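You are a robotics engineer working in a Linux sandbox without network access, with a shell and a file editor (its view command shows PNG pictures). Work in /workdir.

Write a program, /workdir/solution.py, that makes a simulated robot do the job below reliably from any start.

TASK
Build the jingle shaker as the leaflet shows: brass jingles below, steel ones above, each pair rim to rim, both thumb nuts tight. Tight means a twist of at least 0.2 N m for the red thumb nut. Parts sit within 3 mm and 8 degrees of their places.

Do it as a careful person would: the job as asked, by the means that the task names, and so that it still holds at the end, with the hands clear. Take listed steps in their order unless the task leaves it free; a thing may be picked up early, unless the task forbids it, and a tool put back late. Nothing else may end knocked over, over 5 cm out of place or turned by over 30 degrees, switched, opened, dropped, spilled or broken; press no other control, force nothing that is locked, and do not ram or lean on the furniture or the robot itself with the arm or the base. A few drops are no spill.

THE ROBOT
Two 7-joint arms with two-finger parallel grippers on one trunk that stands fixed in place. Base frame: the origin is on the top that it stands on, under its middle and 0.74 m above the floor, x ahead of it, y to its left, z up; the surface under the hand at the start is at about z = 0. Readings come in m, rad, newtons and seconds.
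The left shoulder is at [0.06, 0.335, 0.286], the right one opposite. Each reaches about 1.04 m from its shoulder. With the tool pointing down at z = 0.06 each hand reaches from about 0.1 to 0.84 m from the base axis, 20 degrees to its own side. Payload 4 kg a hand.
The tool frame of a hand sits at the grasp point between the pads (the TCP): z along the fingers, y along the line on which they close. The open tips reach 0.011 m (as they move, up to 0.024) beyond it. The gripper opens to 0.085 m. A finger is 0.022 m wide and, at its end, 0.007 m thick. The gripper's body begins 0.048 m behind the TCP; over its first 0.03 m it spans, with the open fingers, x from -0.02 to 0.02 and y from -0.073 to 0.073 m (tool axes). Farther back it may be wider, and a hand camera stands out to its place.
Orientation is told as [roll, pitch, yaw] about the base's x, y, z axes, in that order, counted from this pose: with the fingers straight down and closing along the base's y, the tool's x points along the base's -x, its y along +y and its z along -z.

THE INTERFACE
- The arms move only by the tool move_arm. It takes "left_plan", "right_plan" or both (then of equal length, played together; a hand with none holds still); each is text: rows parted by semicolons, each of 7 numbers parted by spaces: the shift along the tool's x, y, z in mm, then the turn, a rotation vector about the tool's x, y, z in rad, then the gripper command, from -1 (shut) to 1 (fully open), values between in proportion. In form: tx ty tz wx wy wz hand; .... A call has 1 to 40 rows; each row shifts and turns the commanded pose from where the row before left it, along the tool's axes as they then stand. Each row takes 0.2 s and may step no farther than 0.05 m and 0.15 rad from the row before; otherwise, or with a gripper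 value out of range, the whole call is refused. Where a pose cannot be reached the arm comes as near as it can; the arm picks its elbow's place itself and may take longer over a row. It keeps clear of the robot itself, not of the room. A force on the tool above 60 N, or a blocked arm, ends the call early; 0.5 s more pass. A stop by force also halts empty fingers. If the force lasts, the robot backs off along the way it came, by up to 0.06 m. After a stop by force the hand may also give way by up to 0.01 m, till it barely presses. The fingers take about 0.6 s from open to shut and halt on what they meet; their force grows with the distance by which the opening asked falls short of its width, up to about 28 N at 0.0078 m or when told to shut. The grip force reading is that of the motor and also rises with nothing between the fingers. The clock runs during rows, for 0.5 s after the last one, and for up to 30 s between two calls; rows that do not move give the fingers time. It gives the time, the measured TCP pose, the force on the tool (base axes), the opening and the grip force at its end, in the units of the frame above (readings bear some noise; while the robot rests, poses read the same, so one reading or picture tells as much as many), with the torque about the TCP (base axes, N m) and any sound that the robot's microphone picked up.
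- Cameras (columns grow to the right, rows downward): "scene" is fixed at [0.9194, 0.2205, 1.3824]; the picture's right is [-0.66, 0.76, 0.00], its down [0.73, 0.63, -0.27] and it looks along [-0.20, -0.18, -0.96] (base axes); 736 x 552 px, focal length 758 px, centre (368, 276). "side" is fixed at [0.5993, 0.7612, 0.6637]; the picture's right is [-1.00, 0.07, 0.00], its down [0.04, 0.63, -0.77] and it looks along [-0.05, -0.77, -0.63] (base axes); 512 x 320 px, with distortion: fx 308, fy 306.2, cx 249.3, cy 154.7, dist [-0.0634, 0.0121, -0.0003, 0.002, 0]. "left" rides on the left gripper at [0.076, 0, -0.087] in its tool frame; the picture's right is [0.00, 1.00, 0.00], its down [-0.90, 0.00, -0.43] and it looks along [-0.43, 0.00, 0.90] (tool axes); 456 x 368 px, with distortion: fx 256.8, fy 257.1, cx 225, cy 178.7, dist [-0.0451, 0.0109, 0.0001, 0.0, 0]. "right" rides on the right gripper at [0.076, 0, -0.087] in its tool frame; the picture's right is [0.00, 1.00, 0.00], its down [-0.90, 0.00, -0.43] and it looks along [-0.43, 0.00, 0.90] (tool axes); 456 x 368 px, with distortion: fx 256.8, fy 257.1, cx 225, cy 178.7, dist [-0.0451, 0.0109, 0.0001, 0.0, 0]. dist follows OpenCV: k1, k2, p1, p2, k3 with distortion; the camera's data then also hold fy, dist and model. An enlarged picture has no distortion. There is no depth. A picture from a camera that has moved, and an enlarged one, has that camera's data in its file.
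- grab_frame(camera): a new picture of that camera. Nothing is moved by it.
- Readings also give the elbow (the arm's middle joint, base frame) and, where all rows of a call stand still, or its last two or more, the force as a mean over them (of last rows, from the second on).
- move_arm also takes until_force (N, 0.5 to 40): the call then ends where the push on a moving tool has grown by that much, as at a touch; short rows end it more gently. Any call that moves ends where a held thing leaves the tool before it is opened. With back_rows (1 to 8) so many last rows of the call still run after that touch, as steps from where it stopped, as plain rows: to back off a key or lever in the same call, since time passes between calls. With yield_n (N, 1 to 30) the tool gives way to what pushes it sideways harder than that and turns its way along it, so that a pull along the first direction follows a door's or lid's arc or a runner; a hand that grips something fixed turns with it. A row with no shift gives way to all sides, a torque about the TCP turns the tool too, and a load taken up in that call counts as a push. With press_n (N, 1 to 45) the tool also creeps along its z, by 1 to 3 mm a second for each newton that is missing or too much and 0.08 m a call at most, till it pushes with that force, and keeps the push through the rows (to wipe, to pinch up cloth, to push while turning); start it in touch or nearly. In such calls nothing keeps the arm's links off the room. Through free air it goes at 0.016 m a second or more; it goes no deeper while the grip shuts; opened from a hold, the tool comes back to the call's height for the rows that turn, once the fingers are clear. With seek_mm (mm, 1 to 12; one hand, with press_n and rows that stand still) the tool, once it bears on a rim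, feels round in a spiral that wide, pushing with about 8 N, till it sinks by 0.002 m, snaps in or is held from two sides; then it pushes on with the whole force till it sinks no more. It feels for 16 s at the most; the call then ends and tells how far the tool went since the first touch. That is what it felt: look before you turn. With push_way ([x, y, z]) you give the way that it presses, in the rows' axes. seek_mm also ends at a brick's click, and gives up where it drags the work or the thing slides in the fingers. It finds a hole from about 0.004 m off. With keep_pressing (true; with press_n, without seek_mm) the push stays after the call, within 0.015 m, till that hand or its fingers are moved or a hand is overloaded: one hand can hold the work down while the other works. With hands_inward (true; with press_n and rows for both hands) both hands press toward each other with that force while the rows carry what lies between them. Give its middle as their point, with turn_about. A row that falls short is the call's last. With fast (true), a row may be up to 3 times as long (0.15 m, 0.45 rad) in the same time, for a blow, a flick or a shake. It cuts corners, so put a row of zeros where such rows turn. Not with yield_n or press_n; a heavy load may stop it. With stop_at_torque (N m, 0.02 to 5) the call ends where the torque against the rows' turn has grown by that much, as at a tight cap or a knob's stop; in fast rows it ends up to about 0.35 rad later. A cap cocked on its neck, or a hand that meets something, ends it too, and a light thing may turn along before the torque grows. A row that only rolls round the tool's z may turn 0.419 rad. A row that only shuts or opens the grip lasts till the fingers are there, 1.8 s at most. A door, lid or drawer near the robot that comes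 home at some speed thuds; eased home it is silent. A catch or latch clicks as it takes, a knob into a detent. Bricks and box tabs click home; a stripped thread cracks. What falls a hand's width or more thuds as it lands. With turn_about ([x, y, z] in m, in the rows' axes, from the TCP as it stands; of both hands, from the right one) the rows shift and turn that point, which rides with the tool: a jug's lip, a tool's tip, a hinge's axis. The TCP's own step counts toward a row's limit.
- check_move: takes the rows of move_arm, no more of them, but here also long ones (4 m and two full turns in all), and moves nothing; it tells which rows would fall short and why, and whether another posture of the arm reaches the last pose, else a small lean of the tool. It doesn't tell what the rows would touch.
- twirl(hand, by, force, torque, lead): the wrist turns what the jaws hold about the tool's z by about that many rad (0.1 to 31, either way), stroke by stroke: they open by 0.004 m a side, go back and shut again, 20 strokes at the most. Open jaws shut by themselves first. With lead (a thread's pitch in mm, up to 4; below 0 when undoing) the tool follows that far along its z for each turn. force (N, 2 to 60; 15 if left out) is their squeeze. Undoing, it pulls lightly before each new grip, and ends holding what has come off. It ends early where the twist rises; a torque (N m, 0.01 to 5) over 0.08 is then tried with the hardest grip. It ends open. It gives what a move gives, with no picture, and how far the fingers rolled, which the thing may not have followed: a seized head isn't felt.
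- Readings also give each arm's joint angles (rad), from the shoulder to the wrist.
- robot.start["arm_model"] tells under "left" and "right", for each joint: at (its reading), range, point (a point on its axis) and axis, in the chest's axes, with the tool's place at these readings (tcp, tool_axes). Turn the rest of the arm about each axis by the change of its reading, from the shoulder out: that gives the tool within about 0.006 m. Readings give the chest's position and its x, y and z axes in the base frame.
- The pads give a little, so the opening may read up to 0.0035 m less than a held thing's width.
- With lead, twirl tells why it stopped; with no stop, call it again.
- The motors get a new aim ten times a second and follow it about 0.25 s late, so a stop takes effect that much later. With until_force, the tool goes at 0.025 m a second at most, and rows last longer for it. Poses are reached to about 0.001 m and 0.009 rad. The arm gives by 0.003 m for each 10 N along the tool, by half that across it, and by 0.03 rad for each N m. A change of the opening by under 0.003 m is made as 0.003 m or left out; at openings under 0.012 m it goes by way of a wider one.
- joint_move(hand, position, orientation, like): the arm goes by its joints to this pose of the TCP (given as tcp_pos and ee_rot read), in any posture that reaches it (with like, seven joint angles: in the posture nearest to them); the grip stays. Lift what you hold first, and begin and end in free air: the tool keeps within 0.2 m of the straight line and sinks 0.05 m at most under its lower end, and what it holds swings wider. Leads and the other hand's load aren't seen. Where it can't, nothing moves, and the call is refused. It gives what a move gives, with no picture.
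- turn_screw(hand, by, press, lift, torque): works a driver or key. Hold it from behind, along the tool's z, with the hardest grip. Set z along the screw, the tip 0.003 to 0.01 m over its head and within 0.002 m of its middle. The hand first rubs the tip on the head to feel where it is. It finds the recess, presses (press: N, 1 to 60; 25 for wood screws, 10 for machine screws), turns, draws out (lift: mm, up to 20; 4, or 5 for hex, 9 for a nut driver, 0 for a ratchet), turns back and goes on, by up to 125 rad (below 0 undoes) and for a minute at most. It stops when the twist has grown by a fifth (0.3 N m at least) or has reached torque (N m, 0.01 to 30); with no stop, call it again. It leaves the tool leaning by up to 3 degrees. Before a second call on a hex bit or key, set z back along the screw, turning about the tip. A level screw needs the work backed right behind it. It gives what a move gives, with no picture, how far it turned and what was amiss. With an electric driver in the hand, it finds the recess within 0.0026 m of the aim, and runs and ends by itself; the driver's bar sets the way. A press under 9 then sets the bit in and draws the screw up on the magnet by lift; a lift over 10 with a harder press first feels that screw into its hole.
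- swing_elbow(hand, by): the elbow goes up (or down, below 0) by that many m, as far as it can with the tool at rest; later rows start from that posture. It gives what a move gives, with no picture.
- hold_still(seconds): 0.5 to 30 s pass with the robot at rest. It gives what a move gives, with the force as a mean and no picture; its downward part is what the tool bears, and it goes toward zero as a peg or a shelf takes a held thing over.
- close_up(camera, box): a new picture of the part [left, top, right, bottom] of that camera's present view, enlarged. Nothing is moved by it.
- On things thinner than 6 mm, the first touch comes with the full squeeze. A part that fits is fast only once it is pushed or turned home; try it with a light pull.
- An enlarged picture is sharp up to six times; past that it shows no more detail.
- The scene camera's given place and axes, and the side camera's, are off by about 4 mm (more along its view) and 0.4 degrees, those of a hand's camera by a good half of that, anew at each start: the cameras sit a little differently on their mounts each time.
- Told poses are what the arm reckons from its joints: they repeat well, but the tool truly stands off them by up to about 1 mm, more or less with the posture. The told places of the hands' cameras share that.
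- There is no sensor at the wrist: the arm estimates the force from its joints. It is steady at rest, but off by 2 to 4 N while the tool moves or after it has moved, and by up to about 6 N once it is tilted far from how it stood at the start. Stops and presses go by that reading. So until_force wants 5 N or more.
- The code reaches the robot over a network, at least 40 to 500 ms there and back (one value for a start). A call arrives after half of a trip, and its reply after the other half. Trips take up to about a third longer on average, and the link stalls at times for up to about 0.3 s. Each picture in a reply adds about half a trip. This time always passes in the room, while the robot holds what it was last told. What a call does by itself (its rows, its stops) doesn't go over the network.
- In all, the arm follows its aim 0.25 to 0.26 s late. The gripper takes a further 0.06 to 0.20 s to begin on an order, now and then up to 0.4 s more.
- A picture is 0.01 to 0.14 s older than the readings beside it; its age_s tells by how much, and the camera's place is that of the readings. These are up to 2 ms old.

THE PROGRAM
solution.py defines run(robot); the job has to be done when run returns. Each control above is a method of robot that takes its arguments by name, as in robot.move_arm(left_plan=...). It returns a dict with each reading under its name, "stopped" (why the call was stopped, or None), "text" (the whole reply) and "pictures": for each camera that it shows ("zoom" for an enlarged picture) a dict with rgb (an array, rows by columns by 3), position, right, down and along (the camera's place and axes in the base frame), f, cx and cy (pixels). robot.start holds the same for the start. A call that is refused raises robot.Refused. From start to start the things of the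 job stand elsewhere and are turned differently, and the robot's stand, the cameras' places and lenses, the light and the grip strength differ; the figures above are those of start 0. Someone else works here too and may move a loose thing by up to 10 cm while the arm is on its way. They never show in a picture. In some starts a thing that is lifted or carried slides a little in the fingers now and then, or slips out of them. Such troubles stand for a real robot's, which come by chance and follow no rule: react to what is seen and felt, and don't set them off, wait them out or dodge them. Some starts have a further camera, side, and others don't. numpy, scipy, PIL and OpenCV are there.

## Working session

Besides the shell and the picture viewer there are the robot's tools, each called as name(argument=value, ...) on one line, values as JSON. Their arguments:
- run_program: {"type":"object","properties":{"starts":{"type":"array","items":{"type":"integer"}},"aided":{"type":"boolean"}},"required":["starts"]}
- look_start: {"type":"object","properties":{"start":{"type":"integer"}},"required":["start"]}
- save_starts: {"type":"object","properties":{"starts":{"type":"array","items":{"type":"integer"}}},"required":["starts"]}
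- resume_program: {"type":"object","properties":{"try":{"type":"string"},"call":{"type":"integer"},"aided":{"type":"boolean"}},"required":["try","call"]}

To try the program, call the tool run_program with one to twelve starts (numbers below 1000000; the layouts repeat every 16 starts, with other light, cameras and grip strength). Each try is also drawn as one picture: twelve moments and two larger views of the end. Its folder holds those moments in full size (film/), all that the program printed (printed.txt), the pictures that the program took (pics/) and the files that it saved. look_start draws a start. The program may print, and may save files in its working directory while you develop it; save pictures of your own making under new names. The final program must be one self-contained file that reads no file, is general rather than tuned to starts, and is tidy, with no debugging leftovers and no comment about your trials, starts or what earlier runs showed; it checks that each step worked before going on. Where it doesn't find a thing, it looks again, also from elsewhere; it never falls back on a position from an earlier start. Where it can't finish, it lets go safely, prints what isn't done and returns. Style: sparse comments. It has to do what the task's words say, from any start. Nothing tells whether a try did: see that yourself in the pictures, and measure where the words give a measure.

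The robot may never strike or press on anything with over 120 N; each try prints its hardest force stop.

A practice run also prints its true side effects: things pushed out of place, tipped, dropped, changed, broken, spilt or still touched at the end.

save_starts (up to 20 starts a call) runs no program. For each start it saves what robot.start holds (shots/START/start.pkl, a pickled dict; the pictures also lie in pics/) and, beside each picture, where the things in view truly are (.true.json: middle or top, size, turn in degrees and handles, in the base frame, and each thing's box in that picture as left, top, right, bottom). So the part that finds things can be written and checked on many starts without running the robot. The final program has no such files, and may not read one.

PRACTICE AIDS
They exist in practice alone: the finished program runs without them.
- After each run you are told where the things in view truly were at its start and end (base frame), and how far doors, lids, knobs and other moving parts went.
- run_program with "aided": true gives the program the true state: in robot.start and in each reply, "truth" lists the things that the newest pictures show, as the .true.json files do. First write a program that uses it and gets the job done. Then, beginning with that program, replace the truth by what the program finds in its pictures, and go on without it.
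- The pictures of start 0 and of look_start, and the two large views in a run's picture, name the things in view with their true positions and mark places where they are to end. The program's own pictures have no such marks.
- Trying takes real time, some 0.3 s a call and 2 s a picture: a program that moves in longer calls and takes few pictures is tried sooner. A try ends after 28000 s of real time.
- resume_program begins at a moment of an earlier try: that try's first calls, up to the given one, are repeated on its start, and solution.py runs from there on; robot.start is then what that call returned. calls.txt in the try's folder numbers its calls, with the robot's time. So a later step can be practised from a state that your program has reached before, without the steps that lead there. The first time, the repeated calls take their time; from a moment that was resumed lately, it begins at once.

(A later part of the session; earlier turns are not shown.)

```bash
cd /workdir && cat src/d_arm.py src/e_locate.py src/f_survey.py src/g_plan.py
```

```text
class Arm:
    UPPER, FORE, WRIST = 0.4208, 0.3143, 0.3095

    def __init__(self, robot, name):
        self.robot, self.name = robot, name
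        self.side = 1.0 if name == "left" else -1.0
        self.shoulder = np.array([0.06, 0.335 * self.side, 0.286])
        self.mount, self.lens, self.held, self.hazards = np.zeros(6), None, None, np.zeros((0, 3))
        self.read(robot.start)
        self.opening = self.width
        self.rebase()

    def read(self, reply):
        self.p = np.array(reply[self.name + "_tcp_pos"], float)
        self.R = Rotation.from_euler("xyz", reply[self.name + "_ee_rot"]).as_matrix() @ DOWN
        self.force = np.array(reply[self.name + "_contact_force"], float)
        self.torque = np.array(reply[self.name + "_wrist_torque"], float)
        self.joints = np.array(reply[self.name + "_joint angles"], float)
        self.elbow = np.array(reply[self.name + "_elbow"], float)
        self.width = float(reply[self.name + "_width"])
        self.squeeze = float(reply[self.name + "_grip_force"])
        self.stopped = reply.get("stopped")

    def rebase(self):
        """The robot's commanded pose is never told, so it is tracked here from the last known one."""
        self.aim_p, self.aim_R, self.samples = self.p.copy(), self.R.copy(), 1

    def posture(self, p, R):
        """For poses with the elbow upright: the wrist's distance, the elbow, and the last three joints' turn."""
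        reach = p - self.WRIST * R[..., 2] - self.shoulder
        d = np.linalg.norm(reach, axis=-1, keepdims=True)
        hinge = unit(np.cross(UP, reach))
        along = (self.UPPER ** 2 - self.FORE ** 2 + d * d) / (2 * d)
        elbow = (along * reach + np.sqrt(np.maximum(self.UPPER ** 2 - along ** 2, 0)) * np.cross(reach, hinge)) / d
        forearm = unit(reach - elbow)
        axis = np.cross(forearm, R[..., 2])
        twist = np.arctan2(dot(forearm, np.cross(hinge, axis)), dot(hinge, axis))
        bend = np.arccos(np.clip(dot(forearm, R[..., 2]), -1, 1))
        roll = np.arctan2(dot(R[..., 2], np.cross(axis, R[..., 1])), -dot(axis, R[..., 1]))
        return d[..., 0], self.shoulder + elbow, twist, bend, roll

    def roll(self, p, R):
        return float(self.posture(p, R)[4])

    def strain(self, p, R):
        """How awkward poses are for the arm, and how near they bring its links to a hazard."""
        d, elbow, twist, bend, roll = self.posture(p, R)
        t = np.linspace(0, 1, 12).reshape(-1, *[1] * elbow.ndim)
        links = np.concatenate([elbow + t * (end - elbow) for end in (self.shoulder, p - self.WRIST * R[..., 2])])
        gap = cdist(links.reshape(-1, 3), self.hazards).min(1, initial=1.0).reshape(links.shape[:-1]).min(0) - 0.048
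        lean = dot(elbow - self.shoulder, unit((p - self.WRIST * R[..., 2] - self.shoulder) * FLAT)) / self.UPPER
        return (over(-gap, -0.04, 0.01) + over(-gap, -0.015, 0.001) + over(d, 0.67, 0.03) + over(d, 0.715, 0.003)
                + over(-d, -0.36, 0.06) + over(-d, -0.27, 0.005) + over(-lean, -0.16, 0.07)
                + over(np.abs(roll), 1.2, 0.6) + over(np.abs(roll), 2.1, 0.1) + over(np.abs(twist), 1.3, 0.25)
                + over(bend, 1.85, 0.05) + over(-bend, -0.4, 0.1))

    def spheres(self, p=None, R=None):
        """Spheres round the arm as it stands, or as it would stand at a pose."""
        p, R, elbow = (self.p, self.R, self.elbow) if p is None else (p, R, self.posture(p, R)[1])
        joints = [self.shoulder * FLAT, self.shoulder, elbow, p - self.WRIST * R[:, 2], p - 0.03 * R[:, 2]]
        links = np.vstack([line(a, b, 10)[0] for a, b in zip(joints, joints[1:])])
        camera = p + np.array([[0.08, 0, -0.105], [0.05, 0, -0.165]]) @ R.T
        return np.vstack([balls(links, 0.055), balls(camera, 0.045)])

    def clearance(self):
        """The gap between the arm's links, as they stand, and the hazards."""
        return cdist(self.spheres()[10:30, :3], self.hazards).min(initial=1.0) - 0.048

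    def outline(self):
        """Clouds of points whose hulls cover the arm, for the picture of another camera."""
        cube = lattice(-np.ones(3), np.ones(3))
        return self.fingers(0.008, None) + [ball[:3] + 0.9 * ball[3] * cube for ball in self.spheres()[:36]]

    def fingers(self, margin=0.0004, boxes=9):
        return [self.p + lattice(lo - margin, hi + margin, (3, 3, 3)) @ self.R.T
                for lo, hi in hand_boxes(self.width)[:boxes]]

    def photo(self, point=None, radius=0.0):
        """A picture from the hand, enlarged to a radius round a point if one is given."""
        if point is None or self.lens is None:
            reply = self.robot.grab_frame(camera=self.name)
            view = View(reply["pictures"][self.name], self.mount)
            self.lens = view, self.p.copy(), self.R.copy()
        if point is not None:
            lens, p, R = self.lens
            lens.remount(self.mount)
            there, full = p + R @ ((point - self.p) @ self.R), np.array([lens.w, lens.h])
            half = full / 2 * np.clip(2 * radius * lens.scale(there) / lens.h, 1 / 6, 1)
            middle = np.clip(lens.px(there), half, full - half)
            box = [int(round(v)) for v in np.r_[middle - half, middle + half]]
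            view = View(self.robot.close_up(camera=self.name, box=box)["pictures"]["zoom"], self.mount)
        LOG.view(self, view)  # dev
        return view.without(self.fingers())

    def path(self, start, end, step, angle=0.14):
        """Poses from start to end, rolling the way that keeps the last joint off its ends."""
        (p0, R0), (p1, R1) = start, end
        (yaw0, lean0), (yaw1, lean1) = yaw_and_lean(R0), yaw_and_lean(R1)
        roll0, joint = self.roll(p0, R0), -self.side * self.joints[6]
        if size(p0 - self.aim_p) < 1e-9 and abs(roll0) > 2.0:
            roll0 = joint + wrap(roll0 - joint)
        sweep = wrap(yaw1 - yaw0)
        if size(p1 - p0) > 0.02 or abs(sweep) > 0.3:
            sweep += 2 * np.pi * round((self.roll(p1, R1) - roll0 - sweep) / (2 * np.pi))
        n = int(max(1, np.ceil(size(p1 - p0) / step), np.ceil((abs(sweep) + size(lean1 - lean0)) / angle)))
        return [(p0 + t * (p1 - p0), turn(lean0 + t * (lean1 - lean0)) @ tool(yaw0 + t * sweep))
                for t in np.arange(1, n + 1) / n]

    def rolled(self, by, step=0.41):
        """Poses that wait for the fingers and then roll the hand about its own axis."""
        return [(self.aim_p, self.aim_R @ turn(UP * a)) for a in np.linspace(0, by, int(abs(by) / step) + 2)]

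    def rows(self, poses):
        p0, R0, out = self.aim_p, self.aim_R, []
        grip = np.clip(self.opening / 0.0425 - 1, -1, 1)
        for p, R in poses:
            out.append("%.3f %.3f %.3f %.6f %.6f %.6f %.4f" % (*(1000 * R0.T @ (p - p0)), *rotvec(R0.T @ R), grip))
            p0, R0 = p, R
        return {self.name + "_plan": ";".join(out)}

    def play(self, poses, touch=False, **options):
        """Runs the poses as rows; without `touch`, anything that stops the arm is a setback."""
        for k in range(0, len(poses), 40):
            reply, before = self.robot.move_arm(**self.rows(poses[k:k + 40]), **options), self.aim_p
            self.read(reply)
            self.aim_p, self.aim_R = poses[k:k + 40][-1]
            miss, twist = self.p - self.aim_p, rotvec(self.R @ self.aim_R.T)
            astray = size(miss) > (0.015 if touch else 0.006) or size(twist) > 0.05
            LOG.move(self, reply, miss, twist)  # dev
            if self.stopped or astray or "commanded pose" in reply["text"] or "out of reach" in reply["text"]:
                self.rebase()
                if touch and self.stopped and "left the tool" not in self.stopped:
                    return
                raise Setback(self.stopped or "the %s arm did not get where it was sent" % self.name)
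            if self.held and self.width < grip_width(self.held) - 0.005:
                raise Setback("the %s slipped out" % self.held.kind)
            if not touch and size(self.aim_p - before) > 0.001:
                self.samples += 1
                self.aim_p = self.aim_p + max(0.25, 1 / self.samples) * miss
                self.aim_R = turn(max(0.15, 1 / self.samples) * twist) @ self.aim_R

    def go(self, p, R=None, step=0.04, rest=0, **options):
        end = np.array(p, float), self.aim_R if R is None else R
        self.play(self.path((self.aim_p, self.aim_R), end, step) + [end] * rest, **options)

    def settle(self, p, R, step=0.02):
        for _ in range(3):
            self.go(p, R, step, rest=1)
            if size((self.p - p) * [1, 1, 0.4]) < 0.0007:
                return

    def jaws(self, opening):
        self.opening = opening
        self.play([(self.aim_p, self.aim_R)] * 3, touch=True)

    def unwind(self):
        """Goes by the joints to a plain posture, high over the table."""
        with contextlib.suppress(self.robot.Refused):
            self.read(self.robot.joint_move(hand=self.name, position=[0.47, 0.32 * self.side, 0.41],
                                            orientation=[0.0, 0.0, 3.1], like=[0.0, 0.25, 0.0, 1.4, 0.0, 1.5, 0.0]))
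            self.rebase()
COLOUR_KINDS = {"brass": ("cup", "dome"), "steel": ("cup", "dome"), "black": ("spacer",), "red": ("nut",),
                "yellow": ("rail",), "green": ("rail",)}
ON_TABLE = dict(shift=[0.002, 0.002, 1e-6], spin=[1e-6, 1e-6, 0.01])


def best(bodies):
    return max(bodies, key=lambda body: body.score)


def guesses(view, rough, leaning):
    """Poses in which a part may rest on the line of sight to its rough place."""
    for kind in COLOUR_KINDS[rough.colour]:
        if kind == "rail":
            leans = [a * X for a in (-0.4, 0.4)] + [a * Y for a in (-0.15, -0.07, 0.07, 0.15)] if leaning else [0 * X]
            turns = [rough.R @ turn(UP * a) @ turn(lean) for a in np.arange(-7, 8) * 0.012 for lean in leans]
        else:
            leans = [a * heading(b) for a in (0.25, 0.5) for b in np.arange(8) * np.pi / 4] if leaning else [0 * X]
            if kind == ("nut" if leaning else "spacer"):
                leans += [np.pi / 2 * heading(b) for b in np.arange(16) * np.pi / 16]
            turns = [body.R for lean in leans for body in spins(Body(kind, 0 * UP, turn(lean)))]
        for R, floor in itertools.product(turns, (0.0, TRAY_TOP) + (() if kind in ("nut", "spacer") else (0.021,))):
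            body = Body(kind, 0 * UP, R, rough.colour)
            height = floor + body.middle[2] - body.hull()[:, 2].min()
            yield body.placed(view.slide(rough.middle, height) - body.middle)


def fit_part(views, part):
    spin = [0.1, 0.03, 0.02] if part.kind == "rail" else [0.08, 0.08, 0.2 * (part.kind == "nut")]
    return refine(views, part, 0.002, spin, part.R, (5.0, 3.0, 2.0, 1.5))


def locate(view, rough, span):
    """The pose of the part that shows near a rough place."""
    found = []
    for leaning in (False, True):
        matches = sorted((match(view, body, span) for body in guesses(view, rough, leaning)), key=lambda m: -m.score)
        found += [fit_part([view], body) for body in matches[:5]]
        if best(found).score > 0.6:
            break
    return best(found)


def paint_of(view, part):
    """The colour that a jingle or rail shows; other parts come in one colour only."""
    if part.kind in ("nut", "spacer"):
        return part.colour
    uv = view.px(part.world(lattice([-0.6, -0.6, 0], [0.6, 0.6, 0], (12, 12, 1)) * np.r_[part.shape.half, 0]))
    r, g, b = np.log(view.sample(view.rgb, uv[view.shows(uv)]) + 4).T
    if part.kind == "rail":
        return "green" if np.median(g - r) > 0.15 else "yellow"
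    return "brass" if np.median(r - b) > 0.45 else "steel"


def spins(part):
    return [part.placed(R=part.R @ turn(UP * a)) for a in ((0, 0.21, 0.42) if part.kind == "nut" else (0,))]


def find_again(view, part, span):
    return best(fit_part([view], match(view, guess, span)) for guess in spins(part))


def find_held(view, part, R):
    """The pose of a part between the pads of a hand with axes R; it may have slid or swung there."""
    axes = np.column_stack([np.cross(R[:, 1], part.R[:, 2]), R[:, 1], part.R[:, 2]])
    spin = [0.03, 0.06, {"nut": 0.2, "rail": 0.01}.get(part.kind, 0.0)]

    def fit(guess):
        return refine([view], guess, [0.002, 0.001, 0.002], spin, axes, (5.0, 3.0, 2.0, 1.5))

    found = best(fit(match(view, guess, 0.002, R)) for guess in spins(part))
    if found.score < 0.65:
        step = 0.04 if part.kind == "rail" else 0.15
        swung = (guess.placed(R=turn(a * step * R[:, 1]) @ guess.R) for guess in spins(part) for a in range(-5, 6))
        matches = sorted((match(view, guess, 0.012, R[:, [0, 2, 1]]) for guess in swung), key=lambda m: -m.score)
        found = best([found] + [fit(guess) for guess in matches[:4]])
    return found
CELL = 0.0025
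GRID = np.stack(np.meshgrid(np.arange(-0.1, 1.0, CELL), np.arange(-0.75, 0.75, CELL), indexing="ij"), -1)
LEAFLET = np.array([[-0.17 * t, y, z] for t in np.linspace(0, 1, 12) for y in np.linspace(-0.21, 0.21, 16)
                    for z in (0.27 * t, 0.0)])


def colour_maps(view):
    """Which pixels have which colour, after balancing on the green table."""
    rgb = cv2.GaussianBlur(view.rgb, (0, 0), 0.7)
    r, g, b = np.moveaxis(np.log(rgb + 4), -1, 0)
    table = (g - r > 0.08) & (g - r < 0.33) & (g - b > -0.1) & (g - b < 0.3) & (g > 4)
    if table.mean() > 0.03:
        cast = [np.median((g - r)[table]) - 0.2, 0.0, np.median((g - b)[table]) - 0.125]
        rgb = rgb * np.exp(np.array(cast) + np.log(140) - np.median(g[table])).astype(np.float32)
    h, s, v = cv2.split(cv2.cvtColor(rgb, cv2.COLOR_RGB2HSV))
    r, g, b = cv2.split(rgb)
    chroma = np.hypot(1.8 * (g - r), (r + g) / 2 - b) / (v + 10)
    around = cv2.medianBlur(np.clip(v, 1, 255).astype(np.uint8), 51)
    dark = np.clip((0.9 - v / around) / 0.25, 0, 1) * np.clip((0.38 - chroma) / 0.12, 0, 1)
    return {"red": ((h < 14) | (h > 335)) & (s > 0.25) & (v > 40),
            "brass": (h > 36) & (h < 70) & (s > 0.56),
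            "yellow": (h > 42) & (h < 70) & (s > 0.2),
            "green": ((g - r > 38) | (s > 0.33) & (v > 60)) & (h > 100) & (h < 165),
            "table": (h > 100) & (h < 190) & (s > 0.1) & (s < 0.36),
            "black": np.maximum(dark, (chroma < 0.16) & (g - r < 12) & (b > r - 6) & (v < 170)),
            "steel": (v >= 95) & ((s < 0.12) | (s < 0.3) & (h > 185) & (h < 300)),
            "white": (v > 120) & (s < 0.22) & ((h < 100) | (h > 190) | (s < 0.08))}


def stencil(reach, yaw):
    ticks = np.arange(-int(reach / CELL), int(reach / CELL) + 1) * CELL
    x, y = np.meshgrid(ticks, ticks, indexing="ij")
    return x * np.cos(yaw) + y * np.sin(yaw), y * np.cos(yaw) - x * np.sin(yaw)


def slab(x, y, x0, x1, half):
    return (x > x0) & (x < x1) & (np.abs(y) < half)


class Chart:
    """A view's colours laid out on the table, where templates are tried."""

    def __init__(self, view, z=0.02):
        self.view, self.z = view, z
        self.uv = view.px(np.dstack([GRID, np.full(GRID.shape[:2], z)]))
        self.seen = view.shows(self.uv).astype(np.float32)
        self.maps = {name: view.sample(m.astype(np.float32), self.uv) for name, m in colour_maps(view).items()}

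    def share(self, colour, region, seen):
        """For each cell, how much of the region round it has a colour; what isn't seen counts a little against."""
        kernel = region.astype(np.float32) / region.sum()
        return (cv2.filter2D(colour * seen, -1, kernel, borderType=cv2.BORDER_CONSTANT)
                / (0.15 + 0.85 * cv2.filter2D(seen, -1, kernel, borderType=cv2.BORDER_CONSTANT)))

    def seen_without(self, clouds):
        return self.view.without(clouds).shows(self.uv).astype(np.float32)

    def best_pose(self, score, yaws, allowed=1.0):
        top = (-1.0, None, None)
        for yaw in yaws:
            scores = score(yaw) * allowed
            cell = np.unravel_index(scores.argmax(), scores.shape)
            if scores[cell] > top[0]:
                top = float(scores[cell]), np.r_[GRID[cell], self.z], yaw
        return top

    def search(self, score, period, allowed):
        yaw = self.best_pose(score, np.arange(0, period, 0.12), allowed)[2]
        return self.best_pose(score, yaw + np.arange(-3, 4) * 0.025, allowed)

    def leaflet(self, towards):
        """The score of the leaflet's lower edge, and points on the card and its foot."""
        white, table = self.maps["white"], self.maps["table"]

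        def score(yaw):
            x, y = stencil(0.26, yaw)
            facing = (towards[:2] - GRID) @ heading(yaw)[:2] > 0.6 * np.linalg.norm(towards[:2] - GRID, axis=-1)
            return facing * (self.share(white - table, slab(x, y, -0.04, 0, 0.21), self.seen)
                             + self.share(table - white, slab(x, y, -0.04, 0.03, 0.24) & ~slab(x, y, -1, 0, 0.21),
                                          self.seen)) / 2
        value, p, yaw = self.search(score, 2 * np.pi, 1.0)
        return value, p * FLAT + LEAFLET @ turn(UP * yaw).T

    def frame(self, allowed):
        red, table = self.maps["red"], self.maps["table"]

        def score(yaw):
            x, y = stencil(0.23, yaw)
            return (self.share(red, slab(x, y, 0.13, 0.212, 0.012), self.seen)
                    - self.share(red, slab(x, y, 0.1, 0.23, 0.03) & ~slab(x, y, 0.125, 0.218, 0.018), self.seen)
                    + self.share(1 - table - red, slab(x, y, -0.123, 0.123, 0.021), self.seen)
                    - self.share(1 - table, slab(x, y, -0.14, 0.22, 0.04) & ~slab(x, y, -0.128, 1, 0.027), self.seen) / 2) / 2
        value, p, yaw = self.search(score, 2 * np.pi, allowed)
        return Body("frame", p * FLAT, turn(UP * yaw)).placed(score=value)

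    def rails(self, colour, allowed, clouds):
        paint, seen = self.maps[colour], self.seen_without(clouds)

        def score(yaw):
            x, y = stencil(0.145, yaw)
            return (self.share(paint, slab(x, y, -0.124, 0.124, 0.015), seen)
                    - self.share(paint, slab(x, y, -0.14, 0.14, 0.03) & ~slab(x, y, -0.13, 0.13, 0.02), seen))
        value, p, yaw = self.search(score, np.pi, allowed)
        return [Body("rail", p + 0.005 * UP, turn(UP * yaw), colour).placed(score=value)] if value > 0.4 else []

    def discs(self, colour, allowed, clouds):
        part = Body(COLOUR_KINDS[colour][0], 0 * UP, EYE3, colour)
        r, paint, seen = part.shape.half[0], self.maps[colour], self.seen_without(clouds)
        d = np.hypot(*stencil(0.04, 0))
        inner = self.share(paint * seen, d < r, np.ones_like(seen))
        scores = allowed * (inner - self.share(paint, (d > r + 0.008) & (d < r + 0.016), seen))
        scores, found = cv2.GaussianBlur(scores.astype(np.float32), (0, 0), 1.0), []
        while scores.max() > 0.3 and len(found) < 10:
            cell = np.unravel_index(scores.argmax(), scores.shape)
            found.append(part.placed(np.r_[GRID[cell], self.z] - part.middle, score=float(scores[cell])))
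            scores[np.linalg.norm(GRID - GRID[cell], axis=-1) < r + 0.01] = 0
        return found

    def table(self):
        """The cells within the hull of the table's green."""
        green = ndimage.binary_opening(self.maps["table"] * self.seen > 0.5, iterations=3)
        labels, count = ndimage.label(green)
        areas = np.bincount(labels.ravel())
        cells = np.argwhere(green & (areas[labels] > 0.1 * areas[1:].max())) if count else np.zeros((1, 2))
        return cv2.fillConvexPoly(np.zeros(green.shape, np.uint8), cv2.convexHull(cells[:, ::-1].astype(np.int32)), 1) > 0
SAFE = 0.117
HOPELESS = 40.0
CAMERA = np.array([0.075, 0.0, -0.087])


def crowding(p, R, boxes, obstacles, margin=0.004):
    """A penalty for hand poses that come within a margin of obstacle spheres."""
    lo, hi = p.min(0) - 0.42, p.max(0) + 0.42
    obstacles = obstacles[((obstacles[:, :3] > lo) & (obstacles[:, :3] < hi)).all(1)].astype(np.float32)
    local = (obstacles[None, :, :3] - p[:, None].astype(np.float32)) @ R.astype(np.float32)
    gap = np.full(local.shape[:2], 1.0, np.float32)
    for lo, hi in boxes.astype(np.float32):
        out = np.abs(local - (lo + hi) / 2) - (hi - lo) / 2
        x, y, z = np.moveaxis(out, -1, 0)
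        outside = np.sqrt(np.maximum(x, 0) ** 2 + np.maximum(y, 0) ** 2 + np.maximum(z, 0) ** 2)
        gap = np.minimum(gap, outside + np.minimum(np.maximum(np.maximum(x, y), z), 0))
    return 4 * over(obstacles[:, 3] - gap, -margin, margin).max(1, initial=0.0)


def gap_between(a, b):
    return float((np.linalg.norm(a[:, None, :3] - b[:, :3], axis=-1) - a[:, 3:] - b[:, 3]).min())


def lowest(R, boxes):
    """How far the lowest corner of the boxes lies under the TCP."""
    return -(np.vstack([lattice(lo, hi) for lo, hi in boxes]) @ R[..., 2, :].T).min(0)


def envelope(width, held=None):
    if held is None:
        return hand_boxes(width)
    hull = held.hull()
    return np.vstack([hand_boxes(width), [[hull.min(0), hull.max(0)]]])


def grip_width(part):
    return 2 * part.shape.half[1]


def holding(part, pitch, offset=0.0):
    """The part in tool axes when it is gripped with the hand pitched against it."""
    R, pad = tool(0.0, pitch).T, min(part.shape.grip, 0.006)
    if lies_flat(part):
        return part.placed(np.array([-0.0105 * np.sign(pitch), 0.0, tip_reach(0.045) - 0.0006]), R)
    depth = part.shape.grip - pad + (0.004 if part.kind == "spacer" and abs(pitch) > 0.4 else 0.0)
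    return part.placed((tip_reach(grip_width(part)) - pad) * UP + R @ [offset, 0.0, depth], R)


def alike(part):
    """Poses in which a part would look and lie the same."""
    if part.kind in ("rail", "handle"):
        return [part, part.placed(R=part.R @ turn(np.pi * UP))]
    ends = [part]
    if part.kind == "spacer" and part.tilt > 1.0:
        ends.append(part.placed(part.world(-0.026 * UP), part.R @ turn(np.pi * X)))
    poses = []
    for end in ends:
        axis = end.R[:, 2]
        y = unit(np.cross(UP, axis)) if end.tilt > 0.1 else unit(np.cross(axis, end.R[:, 0]))
        R = np.column_stack([np.cross(y, axis), y, axis])
        poses += [end.placed(R=R @ turn(UP * a)) for a in np.arange(24) * np.pi / 12]
    return poses


def hand_pose(part, hold):
    R = part.R @ hold.R.T
    return part.p - R @ hold.p, R


def floor_under(part):
    return TRAY_TOP if part.hull()[:, 2].min() > 0.0055 else 0.0


def lies_flat(part):
    """Whether this is a dome whose rim is so low that only the pads' corners can catch it."""
    return part.kind == "dome" and part.tilt < 0.08 and part.p[2] - floor_under(part) < 0.003


def rank(arm, poses, hold, opening, obstacles, floor, taking=False, steady=0.1):
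    """Cost and hand pose for the best of a part's poses; the hand is raised to keep its fingers off the floor."""
    p, R = (np.array(each) for each in zip(*(hand_pose(pose, hold) for pose in poses)))
    boxes = hand_boxes(opening)
    lift = np.maximum(floor + 0.0015 + lowest(R, hand_boxes(grip_width(hold))[:8]) - p[:, 2], 0)
    p = p + lift[:, None] * UP
    above = p + UP * np.maximum(SAFE + lowest(R, envelope(opening, hold)) - p[:, 2], 0.02)[:, None]
    cost = (np.maximum(arm.strain(p, R), arm.strain(above, R))
            + crowding(p + (0.001 if taking else 0.004) * UP, R, boxes, obstacles)
            + taking * over(lift, 0, 0.003) + over(lowest(R, boxes[8:]) - p[:, 2], -0.02, 0.003)
            + over(np.abs(R[:, 2, 1]), 0.05, 0.3) + 0.1 * np.abs(arm.posture(p, R)[4]))
    k = np.argmin(cost + steady * Rotation.from_matrix(R @ arm.aim_R.T).magnitude())
    return float(cost[k]), p[k], R[k]


def vantage(arm, target, distance, obstacles, roll=None):
    """A pose from which the hand's camera sees a target, a little aslant."""
    poses, cost = [], []
    for yaw, pitch, aside in itertools.product(np.arange(16) * np.pi / 8, (0.0, 0.15, 0.4, -0.2), (0.0, 0.3)):
        R = tool(yaw, pitch)
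        p = target - R @ (CAMERA + distance * np.array([-np.sin(0.445 - aside), 0.0, np.cos(0.445 - aside)]))
        poses.append((np.r_[p[:2], max(p[2], SAFE + 0.03)], R))
        cost.append(2 * abs(pitch) + aside + over(-abs(0.445 - aside - pitch), -0.25, 0.1))
    p, R = (np.array(each) for each in zip(*poses))
    rolls = arm.posture(p, R)[4]
    cost = np.array(cost) + arm.strain(p, R) + crowding(p, R, envelope(arm.opening, arm.held), obstacles, 0.02)
    cost += 0.3 * np.abs(rolls) if roll is None else 4 * (rolls - roll) ** 2
    return float(cost.min()), *poses[cost.argmin()]
```

```bash
cd /workdir && cat src/h_bench.py src/z_log.py; cat build.py ed.py resume.py rep.py ov.py
```

```text
LAYERS = [("brass", "cup", PINS, 0.0234), ("brass", "dome", PINS, 0.024), ("black", "spacer", BOLTS, 0.044),
          ("yellow", "rail", (0.0,), 0.054), ("steel", "cup", PINS, 0.0594), ("steel", "dome", PINS, 0.06),
          ("black", "spacer", BOLTS, 0.08), ("green", "rail", (0.0,), 0.09), ("red", "nut", BOLTS, 0.1118)]
SEATS = [Body(kind, s * X + z * UP, EYE3, colour) for colour, kind, posts, z in LAYERS for s in posts]
HANDLE = Body("handle", 0.185 * X + BAR_TOP * UP)
NUT_HOME, LEAD, TIGHT = 0.105, 0.001 / (2 * np.pi), 0.2


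class Bench:
    """What is known of the table, and how to look at it and move over it."""

    def __init__(self, robot):
        self.robot = robot
        self.arms = [Arm(robot, "left"), Arm(robot, "right")]
        self.frame, self.stack, self.loose, self.unsure, self.tight = None, [], [], None, 0
        self.leaflet, self.rests = np.zeros((0, 3)), np.zeros((0, 4))
        self.table = np.zeros(GRID.shape[:2], bool)
        self.bare = self.table.copy()
        self.scene_mount = np.zeros(6)

    def other(self, arm):
        return self.arms[arm is self.arms[0]]

    def obstacles(self, arm, but=None, neighbour=True):
        things = [balls(self.leaflet, 0.02), balls(line(0 * UP, 0.7 * UP, 12)[0], 0.06), self.rests]
        things += [balls(line(each.shoulder * FLAT, each.shoulder, 8)[0], 0.055) for each in self.arms]
        things += [part.spheres() + [0, 0, 0, 0.003] for part in self.loose if part is not but and part.score > 0.55]
        things += [self.frame.spheres()] if self.frame else []
        things += [self.other(arm).spheres() + [0, 0, 0, 0.02]] if neighbour else []
        return np.vstack(things)

    def travel(self, arm, p, R, but=None):
        """Up to a safe height, across, and down to a pose; higher where something is in the way."""
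        boxes, obstacles = envelope(arm.width, arm.held), self.obstacles(arm, but)
        start, routes = (arm.aim_p, arm.aim_R), []
        for lift in (0.0, 0.05, 0.1, 0.15, 0.2, 0.25):
            ends = []
            for q, S in (start, (p, R)):
                heights = np.linspace(max(q[2], SAFE + lowest(S, boxes)), max(q[2], SAFE + lowest(S, boxes) + lift), 9)
                ends.append(max(((np.r_[q[:2], z], S) for z in heights),
                                key=lambda pose: pose[0][2] - 10 * max(arm.posture(*pose)[0] - 0.71, 0)))
            way = arm.path(*ends, 0.03 if arm.held else 0.045)
            q, S = (np.array(each) for each in zip(*way))
            cost = 4 * lift + (0.1 * arm.strain(q, S) + crowding(q, S, boxes, obstacles, 0.008)).max()
            routes.append((cost, ends, way))
            if cost < 4 * lift + 0.3:
                break
        cost, ends, way = min(routes, key=lambda route: route[0])
        LOG.say("  travel", arm.name, p, "cost %.1f" % cost, len(routes))  # dev
        rise = arm.path(start, ends[0], 0.02) if size(ends[0][0] - start[0]) > 0.001 else []
        arm.play(rise + way + arm.path(ends[1], (p, R), 0.025))

    def rest_pose(self, arm, aside=False):
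        p = np.array([0.36, 0.62 * arm.side, 0.4] if aside else [0.47, 0.42 * arm.side, 0.39])
        return p, tool(bearing(p - arm.shoulder) + np.pi)

    def park(self, arm, aside=False):
        p, R = self.rest_pose(arm, aside)
        if size(arm.p - p) > 0.02:
            self.travel(arm, p, R)
            if abs(arm.joints[2]) > 1.3 and not arm.held and self.other(arm).p[1] * arm.side < 0:
                arm.unwind()
                self.travel(arm, p, R)

    def clash(self, arm, p, R):
        """A penalty for a pose that comes near the other arm at rest."""
        return over(-gap_between(arm.spheres(p, R), self.other(arm).spheres(*self.rest_pose(self.other(arm)))), -0.06, 0.06)

    def make_room(self, arm, p, R):
        self.park(self.other(arm), arm.name == "right" and self.clash(arm, p, R) > 0)

    def wake(self):
        """Brings both arms from wherever they start to their resting posture."""
        for arm in self.arms:
            arm.opening = 0.06
            arm.go(np.r_[arm.p[:2], max(arm.p[2], 0.36)])
        for arm in self.arms:
            self.park(arm)

    def scene_view(self):
        view = View(self.robot.grab_frame(camera="scene")["pictures"]["scene"], self.scene_mount)
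        LOG.view(None, view)  # dev
        return view.without([cloud for arm in self.arms for cloud in arm.outline()])

    def sweep(self):
        """Pictures from the hands, high over the table."""
        views = []
        for arm in self.arms:
            for x, y, pitch in ((0.47, 0.42, 0.0), (0.62, 0.3, 0.45), (0.56, 0.05, 0.3), (0.42, 0.12, 0.0)):
                p = np.array([x, y * arm.side, 0.34])
                self.travel(arm, p, tool(bearing(p - arm.shoulder) + np.pi, pitch))
                held = [arm.held.carried(arm.p, arm.R).hull(0.003)] if arm.held else []
                views.append(arm.photo().without(held + self.other(arm).outline()))
            self.park(arm)
        return views

    def survey(self, thorough=False):
        """Finds roughly where everything is, from the scene camera and if need be from the hands."""
        for arm in self.arms:
            self.park(arm)
        charts = [Chart(view) for view in [self.scene_view()] + (self.sweep() if thorough else [])]
        for chart in charts:
            self.table |= ndimage.binary_dilation(chart.table(), iterations=4)
        self.bare = charts[0].maps["table"] * charts[0].seen > 0.5
        frame = next((f for f in (chart.frame(self.table) for chart in charts) if f.score > 0.72), None)
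        leaflet = frame and next((card for score, card in (chart.leaflet(frame.p) for chart in charts) if score > 0.6), None)
        LOG.say("survey", thorough, frame and (frame.score, frame.p, bearing(frame.R[:, 0])), leaflet is not None)  # dev
        if not thorough and (frame is None or leaflet is None and not len(self.leaflet)):
            return self.survey(True)
        if frame is None:
            raise Setback("the frame is not to be seen")
        if leaflet is not None:
            self.leaflet = leaflet
            for arm in self.arms:
                arm.hazards = leaflet[leaflet[:, 2] > 0.1]
        if not self.frame or size(frame.world(0.2 * X) - self.frame.world(0.2 * X)) + size(frame.p - self.frame.p) > 0.025:
            frame.stack, self.frame = self.stack, frame
        self.list_parts(charts)

    def list_parts(self, charts):
        found, mast = [], lattice([-0.07, -0.07, 0.0], [0.07, 0.07, 0.7])
        handle = self.frame.world(lattice([0.12, -0.017, 0.0], [0.22, 0.017, BAR_TOP]))
        placed = [seat.carried(self.frame.p, self.frame.R) for seat in self.stack]
        likes = {"brass": ("yellow",), "black": ("steel", "yellow", "green")}
        for colour in ("yellow", "green", "brass", "steel", "black", "red"):
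            if sum(seat.colour == colour for seat in self.stack) == sum(seat.colour == colour for seat in SEATS):
                continue
            clouds = [mast] + [part.hull(0.003) for part in placed + found if part.colour in (colour, *likes.get(colour, ()))]
            clouds += [self.leaflet] + ([handle] if colour == "red" else [self.frame.hull()] if colour == "black" else [])
            for chart in charts:
                find = chart.rails if COLOUR_KINDS[colour] == ("rail",) else chart.discs
                for part in find(colour, self.table, clouds):
                    twin = [old for old in found if old.colour == colour and size(old.middle - part.middle) < 0.018]
                    found += [] if twin else [part]
        for k, part in enumerate(found):
            for old in self.loose:
                if old.checked and old.colour == part.colour and size((old.middle - part.middle) * FLAT) < 0.008:
                    found[k] = old
        self.loose = found
        if not len(self.rests):
            rests = [part.world(lattice([-0.082, -0.024, -0.01], [0.082, 0.024, -0.01], (2, 7, 1)))
                     for part in found if part.kind == "rail"]
            self.rests = balls(np.vstack(rests + [np.zeros((0, 3))]) * FLAT + 0.012 * UP, 0.009)
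        LOG.say("loose", *["%s %.2f (%.3f %.3f);" % (b.colour, b.score, *b.middle[:2]) for b in found])  # dev

    def look(self, arm, target, distance, roll=None):
        arm.opening = arm.opening if arm.held else 0.056
        cost, p, R = vantage(arm, target, distance, self.obstacles(arm, neighbour=False), roll)
        if cost > 3 * HOPELESS:
            raise Setback("there is no place to look from")
        self.make_room(arm, p, R)
        self.travel(arm, p, R)
        arm.go(p, R, rest=1)

    def sight_frame(self, view):
        """The frame in a wide view, near where it was thought to be."""
        guess = self.frame.placed()
        guess.marks = [part for part in self.stack if part.colour == "green"]
        frame = refine([view], guess, **ON_TABLE, widths=(4.0, 3.0, 2.0, 1.5))
        if frame.score < 0.6:
            turned = (guess.placed(R=turn(UP * a) @ guess.R) for a in np.arange(-8, 9) * 0.012)
            frame = best([frame, refine([view], best(match(view, body, 0.025) for body in turned), **ON_TABLE)])
        LOG.fit("sight_frame", frame, view, self.frame)  # dev
        if frame.score < 0.45:
            raise Setback("the frame is not where it was")
        return self.frame.placed(frame.p, frame.R)

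    def calibrate(self, arm):
        """Fits the camera's mounting and the frame's pose to views from three sides."""
        wide, close = [], []
        for roll in (-1.4, 0.0, 1.4):
            self.look(arm, self.frame.world(0.05 * UP), 0.26, roll)
            wide.append(arm.photo(self.frame.world(0.05 * UP), 0.15))
            self.frame = self.sight_frame(wide[-1])
            close += [arm.photo(self.frame.world(s * X + 0.095 * UP), 0.025) for s in BOLTS]
        frame = refine(wide, self.frame, **ON_TABLE, widths=(14.0, 9.0, 5.0, 3.0, 2.0), remount=True)
        for view in close:
            view.remount(wide[0].mount)
        frame = refine(wide + close, frame, **ON_TABLE, widths=(6.0, 4.0, 3.0, 2.0, 1.5), remount=True)
        worst = min(refine([view], frame, 1e-6, 1e-6, widths=(1.5,)).score for view in wide)
        LOG.say("calibrate", arm.name, wide[0].mount * 1000, frame.p, bearing(frame.R[:, 0]), frame.score, worst)  # dev
        if worst < 0.45:
            raise Setback("the views of the frame do not agree")
        arm.mount, self.frame = wide[0].mount, frame

    def align_scene(self):
        for arm in self.arms:
            self.park(arm)
        view = self.scene_view()
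        fit = refine([view], self.frame, 1e-6, 1e-6, widths=(9.0, 6.0, 4.0, 2.0), remount=True)
        LOG.say("scene mount", view.mount * 1000, fit.score)  # dev
        if fit.score > 0.35:
            self.scene_mount = view.mount
        self.list_parts([Chart(view)])
import pickle, time as _time
np.set_printoptions(suppress=True, linewidth=220, precision=4)
class _Log:
    def __init__(s): s.n=0; s.f=None; s.calls=0; s.t=0
    def move(s,a,reply,miss,twist):
        s.t=reply['t']; s.calls+=1
        extra={k:v for k,v in reply.items() if not(k.startswith(('left','right','chest','stopped','stops so')) or k in('t','text','truth','pictures'))}
        print('   ',a.name[0],reply['t'],a.p,'e',np.round(miss*1000,1),np.round(twist*1000).astype(int),'F',a.force,'Tz',a.torque[2],'w',a.width,a.squeeze,'q',np.round(a.joints,1),'ed %.0f gap %.0f'%(1000*size(a.elbow-a.posture(a.p,a.R)[1]),1000*(gap_between(a.spheres()[10:30],balls(a.hazards,0))+0.008 if len(a.hazards) else 1)),(a.stopped or '')[:90],extra or '')
    def say(s,*a): print(*[np.round(x,4) if isinstance(x,(float,np.floating,np.ndarray)) else x for x in a])
    def pic(s,**d):
        if s.f is None: s.f=open('log.pkl','wb')
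        pickle.dump(d,s.f); s.f.flush(); print('  pic',s.n,d.get('tag','')); s.n+=1
LOG=_Log()
def _view(s,arm,view):
    s.v=view; view.n=s.n
    d=dict(position=view.told_p,right=view.told_R[:,0],down=view.told_R[:,1],along=view.told_R[:,2],f=view.f[0],fy=view.f[1],cx=view.c[0]+.5,cy=view.c[1]+.5,dist=view.dist,jpg=cv2.imencode('.jpg',view.rgb.astype(np.uint8),[1,96,cv2.IMWRITE_JPEG_SAMPLING_FACTOR,cv2.IMWRITE_JPEG_SAMPLING_FACTOR_444])[1],mount=view.mount,n=s.n)
    if arm: d.update(hand=arm.name,tcp=arm.p,R=arm.R,w=arm.width)
    if s.f is None: s.f=open('log.pkl','wb')
    pickle.dump(d,s.f); s.f.flush(); s.n+=1
def _fit(s,tag,b,view,ref):
    print('  FIT',tag,'#%s'%(view.n if view else '-'),b.kind,b.colour,'score %.2f'%b.score,np.round(b.p*1000,1),'d',np.round((b.middle-ref.middle)*1000,1),'tilt %.1f'%np.degrees(b.tilt),'yaw %.2f'%np.degrees(bearing(b.R[:,0])) if b.kind in('rail','frame') else '')
    if view:
        pickle.dump(dict(fit=tag,n=view.n,kind=b.kind,colour=b.colour,p=b.p,R=b.R,score=b.score,ref_p=ref.p,ref_R=ref.R,ref_kind=ref.kind,stack=[(x.kind,x.p) for x in b.stack]),s.f); s.f.flush()
_Log.view=_view; _Log.fit=_fit
def _state(s,J):
    d=dict(t=s.t,mounts=[a.mount for a in J.arms],frame=(J.frame.p,J.frame.R),n=len(J.stack),scene=J.scene_mount,rests=J.rests,leaflet=J.leaflet)
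    pickle.dump(d,open('state_%02d_%d.pkl'%(len(J.stack),s.t),'wb'))
_Log.state=_state
import sys,glob,re
args=sys.argv[1:]
final='--final' in args
extra=[a for a in args if not a.startswith('--')]
files=sorted(glob.glob('/workdir/src/[a-y]_*.py'))
text='\n\n\n'.join(open(f).read().strip('\n') for f in files)+'\n'
if final:
    text=''.join(l for l in text.splitlines(True) if not l.rstrip().endswith('# dev'))
else:
    text+='\n\n'+open('/workdir/src/z_log.py').read()
    for e in extra: text+='\n\n'+open(e).read()
open('/workdir/solution.py','w').write(text)
compile(text,'solution.py','exec')
print(len(text.splitlines()),'lines')
def sub(f,a,b,c=1):
    f='/workdir/src/'+[x for x in __import__('os').listdir('/workdir/src') if x.startswith(f)][0]
    s=open(f).read(); assert a in s,(f,a); open(f,'w').write(s.replace(a,b,c))
def between(f,a,b,new):
    f='/workdir/src/'+[x for x in __import__('os').listdir('/workdir/src') if x.startswith(f)][0]
    s=open(f).read(); i=s.index(a); j=s.index(b,i) if b else len(s); open(f,'w').write(s[:i]+new+s[j:])
import sys,glob,re
# usage: python resume.py RUN SEAT [index]  -> builds solution.py that resumes there
run,seat=sys.argv[1],int(sys.argv[2]); k=int(sys.argv[3]) if len(sys.argv)>3 else 0
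from dev import rundir
import pickle,os
d=rundir(run)
f=sorted(glob.glob(d+'/state_%02d_*.pkl'%seat),key=os.path.getmtime)[k]; st=pickle.load(open(f,'rb'))
calls=[l.split() for l in open(d+'/calls.txt') if l[0].isdigit()]
c=[int(l[0]) for l in calls if abs(float(l[1])-st['t'])<0.06 and l[3]=='move_arm']
print('try',os.path.basename(d),'call',c)
open('/tmp/extra.py','w').write("""
def _prep(self):
    st=pickle.load(open(%r,'rb'))
    for a,m in zip(self.arms,st['mounts']): a.mount=m; a.hazards=st['leaflet'][st['leaflet'][:,2]>0.1]
    self.frame=Body('frame',*st['frame']); self.frame.stack=self.stack; self.stack+=[s.placed(s.p.copy()) for s in SEATS[:st['n']]]
    self.scene_mount,self.rests,self.leaflet=st['scene'],st['rests'],st['leaflet']
    self.survey()
Job.prepare=_prep
"""%f)
os.system('python /workdir/build.py /tmp/extra.py '+' '.join(sys.argv[4:]))
import sys,glob,re
import numpy as np
for d in sorted(sum([glob.glob('/workdir/runs/%03d_*'%int(a)) for a in sys.argv[1:]],[])):
    L=open(d+'/printed.txt').read().splitlines(); print('=====',d.split('/')[-1],'|',L[-1][:100])
    seat=''; gaps=[]; low={}
    for i,l in enumerate(L):
        if l.startswith('==='): seat=l[4:28].split('[')[0]
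        m=re.search(r'gap (-?\d+)',l)
        if m and l.startswith('    '): gaps.append((int(m.group(1)),i+1))
        m=re.match(r'  FIT (\S+(?: pick)?) #\S+ (\S+) \S+ score (\S+)',l)
        if m and m.group(1)!='rival': low.setdefault(m.group(1),[]).append(float(m.group(3)))
        m=re.search(r'travel .* cost (\S+)',l)
        if re.search(r'Setback|NOT ON|STUCK|relay|leant|hardest|sound|Traceback|Error|survey True|NOTE',l) or (m and float(m.group(1))>5) or (l.startswith('    ') and re.search(r'gap -?\d+ \w',l)):
            if l.startswith('    '): l=l[:14]+l[l.index(' gap'):]
            print('%5d %-22s'%(i+1,seat),l.strip()[:170])
    print('  min gap',min(gaps),'lowest scores',{k:sorted(v)[:2] for k,v in low.items()})
# usage: python ov.py RUN "[n,...]" [cols] [scale] [raw]
import sys; sys.path.insert(0,'/workdir')
from sol import *
def getview(log,n):
    d=[d for d in log if d.get('n')==n and 'jpg' in d][0]
    v=View(dict(d,rgb=cv2.imdecode(d['jpg'],1)),d['mount']); v.d=d; v.n=n
    if 'tcp' in d:
        v=v.without([d['tcp']+lattice(lo-0.0004,hi+0.0004,(3,3,3))@d['R'].T for lo,hi in hand_boxes(d['w'])[:9]])
    return v
def getfits(log,n):
    out=[]
    for d in log:
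        if d.get('n')==n and 'fit' in d:
            b=Body(d['kind'],d['p'],d['R'],d['colour']); b.score=d['score']; b.stack=[Body(k,p) for k,p in d['stack']]; b.tag=d['fit']
            b.ref=Body(d['ref_kind'],d['ref_p'],d['ref_R'],d['colour']); b.ref.stack=b.stack; out.append(b)
    return out
def overlay(v,bodies,s=1):
    im=cv2.resize((v.rgb*(1-0.25*v.hidden[...,None])).astype(np.uint8),None,fx=s,fy=s,interpolation=cv2.INTER_CUBIC)
    for b in bodies:
        P=b.edges(v.p)[0]; im=draw(v,P[v.shows(v.px(P))],(255,0,255),im,s)
    return im
if __name__=='__main__':
    log=load(sys.argv[1]); ims=[];lab=[]
    for n in eval(sys.argv[2]):
        v=getview(log,n); f=getfits(log,n)
        ims.append(overlay(v,[] if 'raw' in sys.argv else f,456/v.w)); lab.append('#%d '%n+' '.join('%s %.2f'%(b.tag,b.score) for b in f))
    sheet(ims,cols=int(sys.argv[3]) if len(sys.argv)>3 else 4,labels=lab,scale=float(sys.argv[4]) if len(sys.argv)>4 else 1)
```

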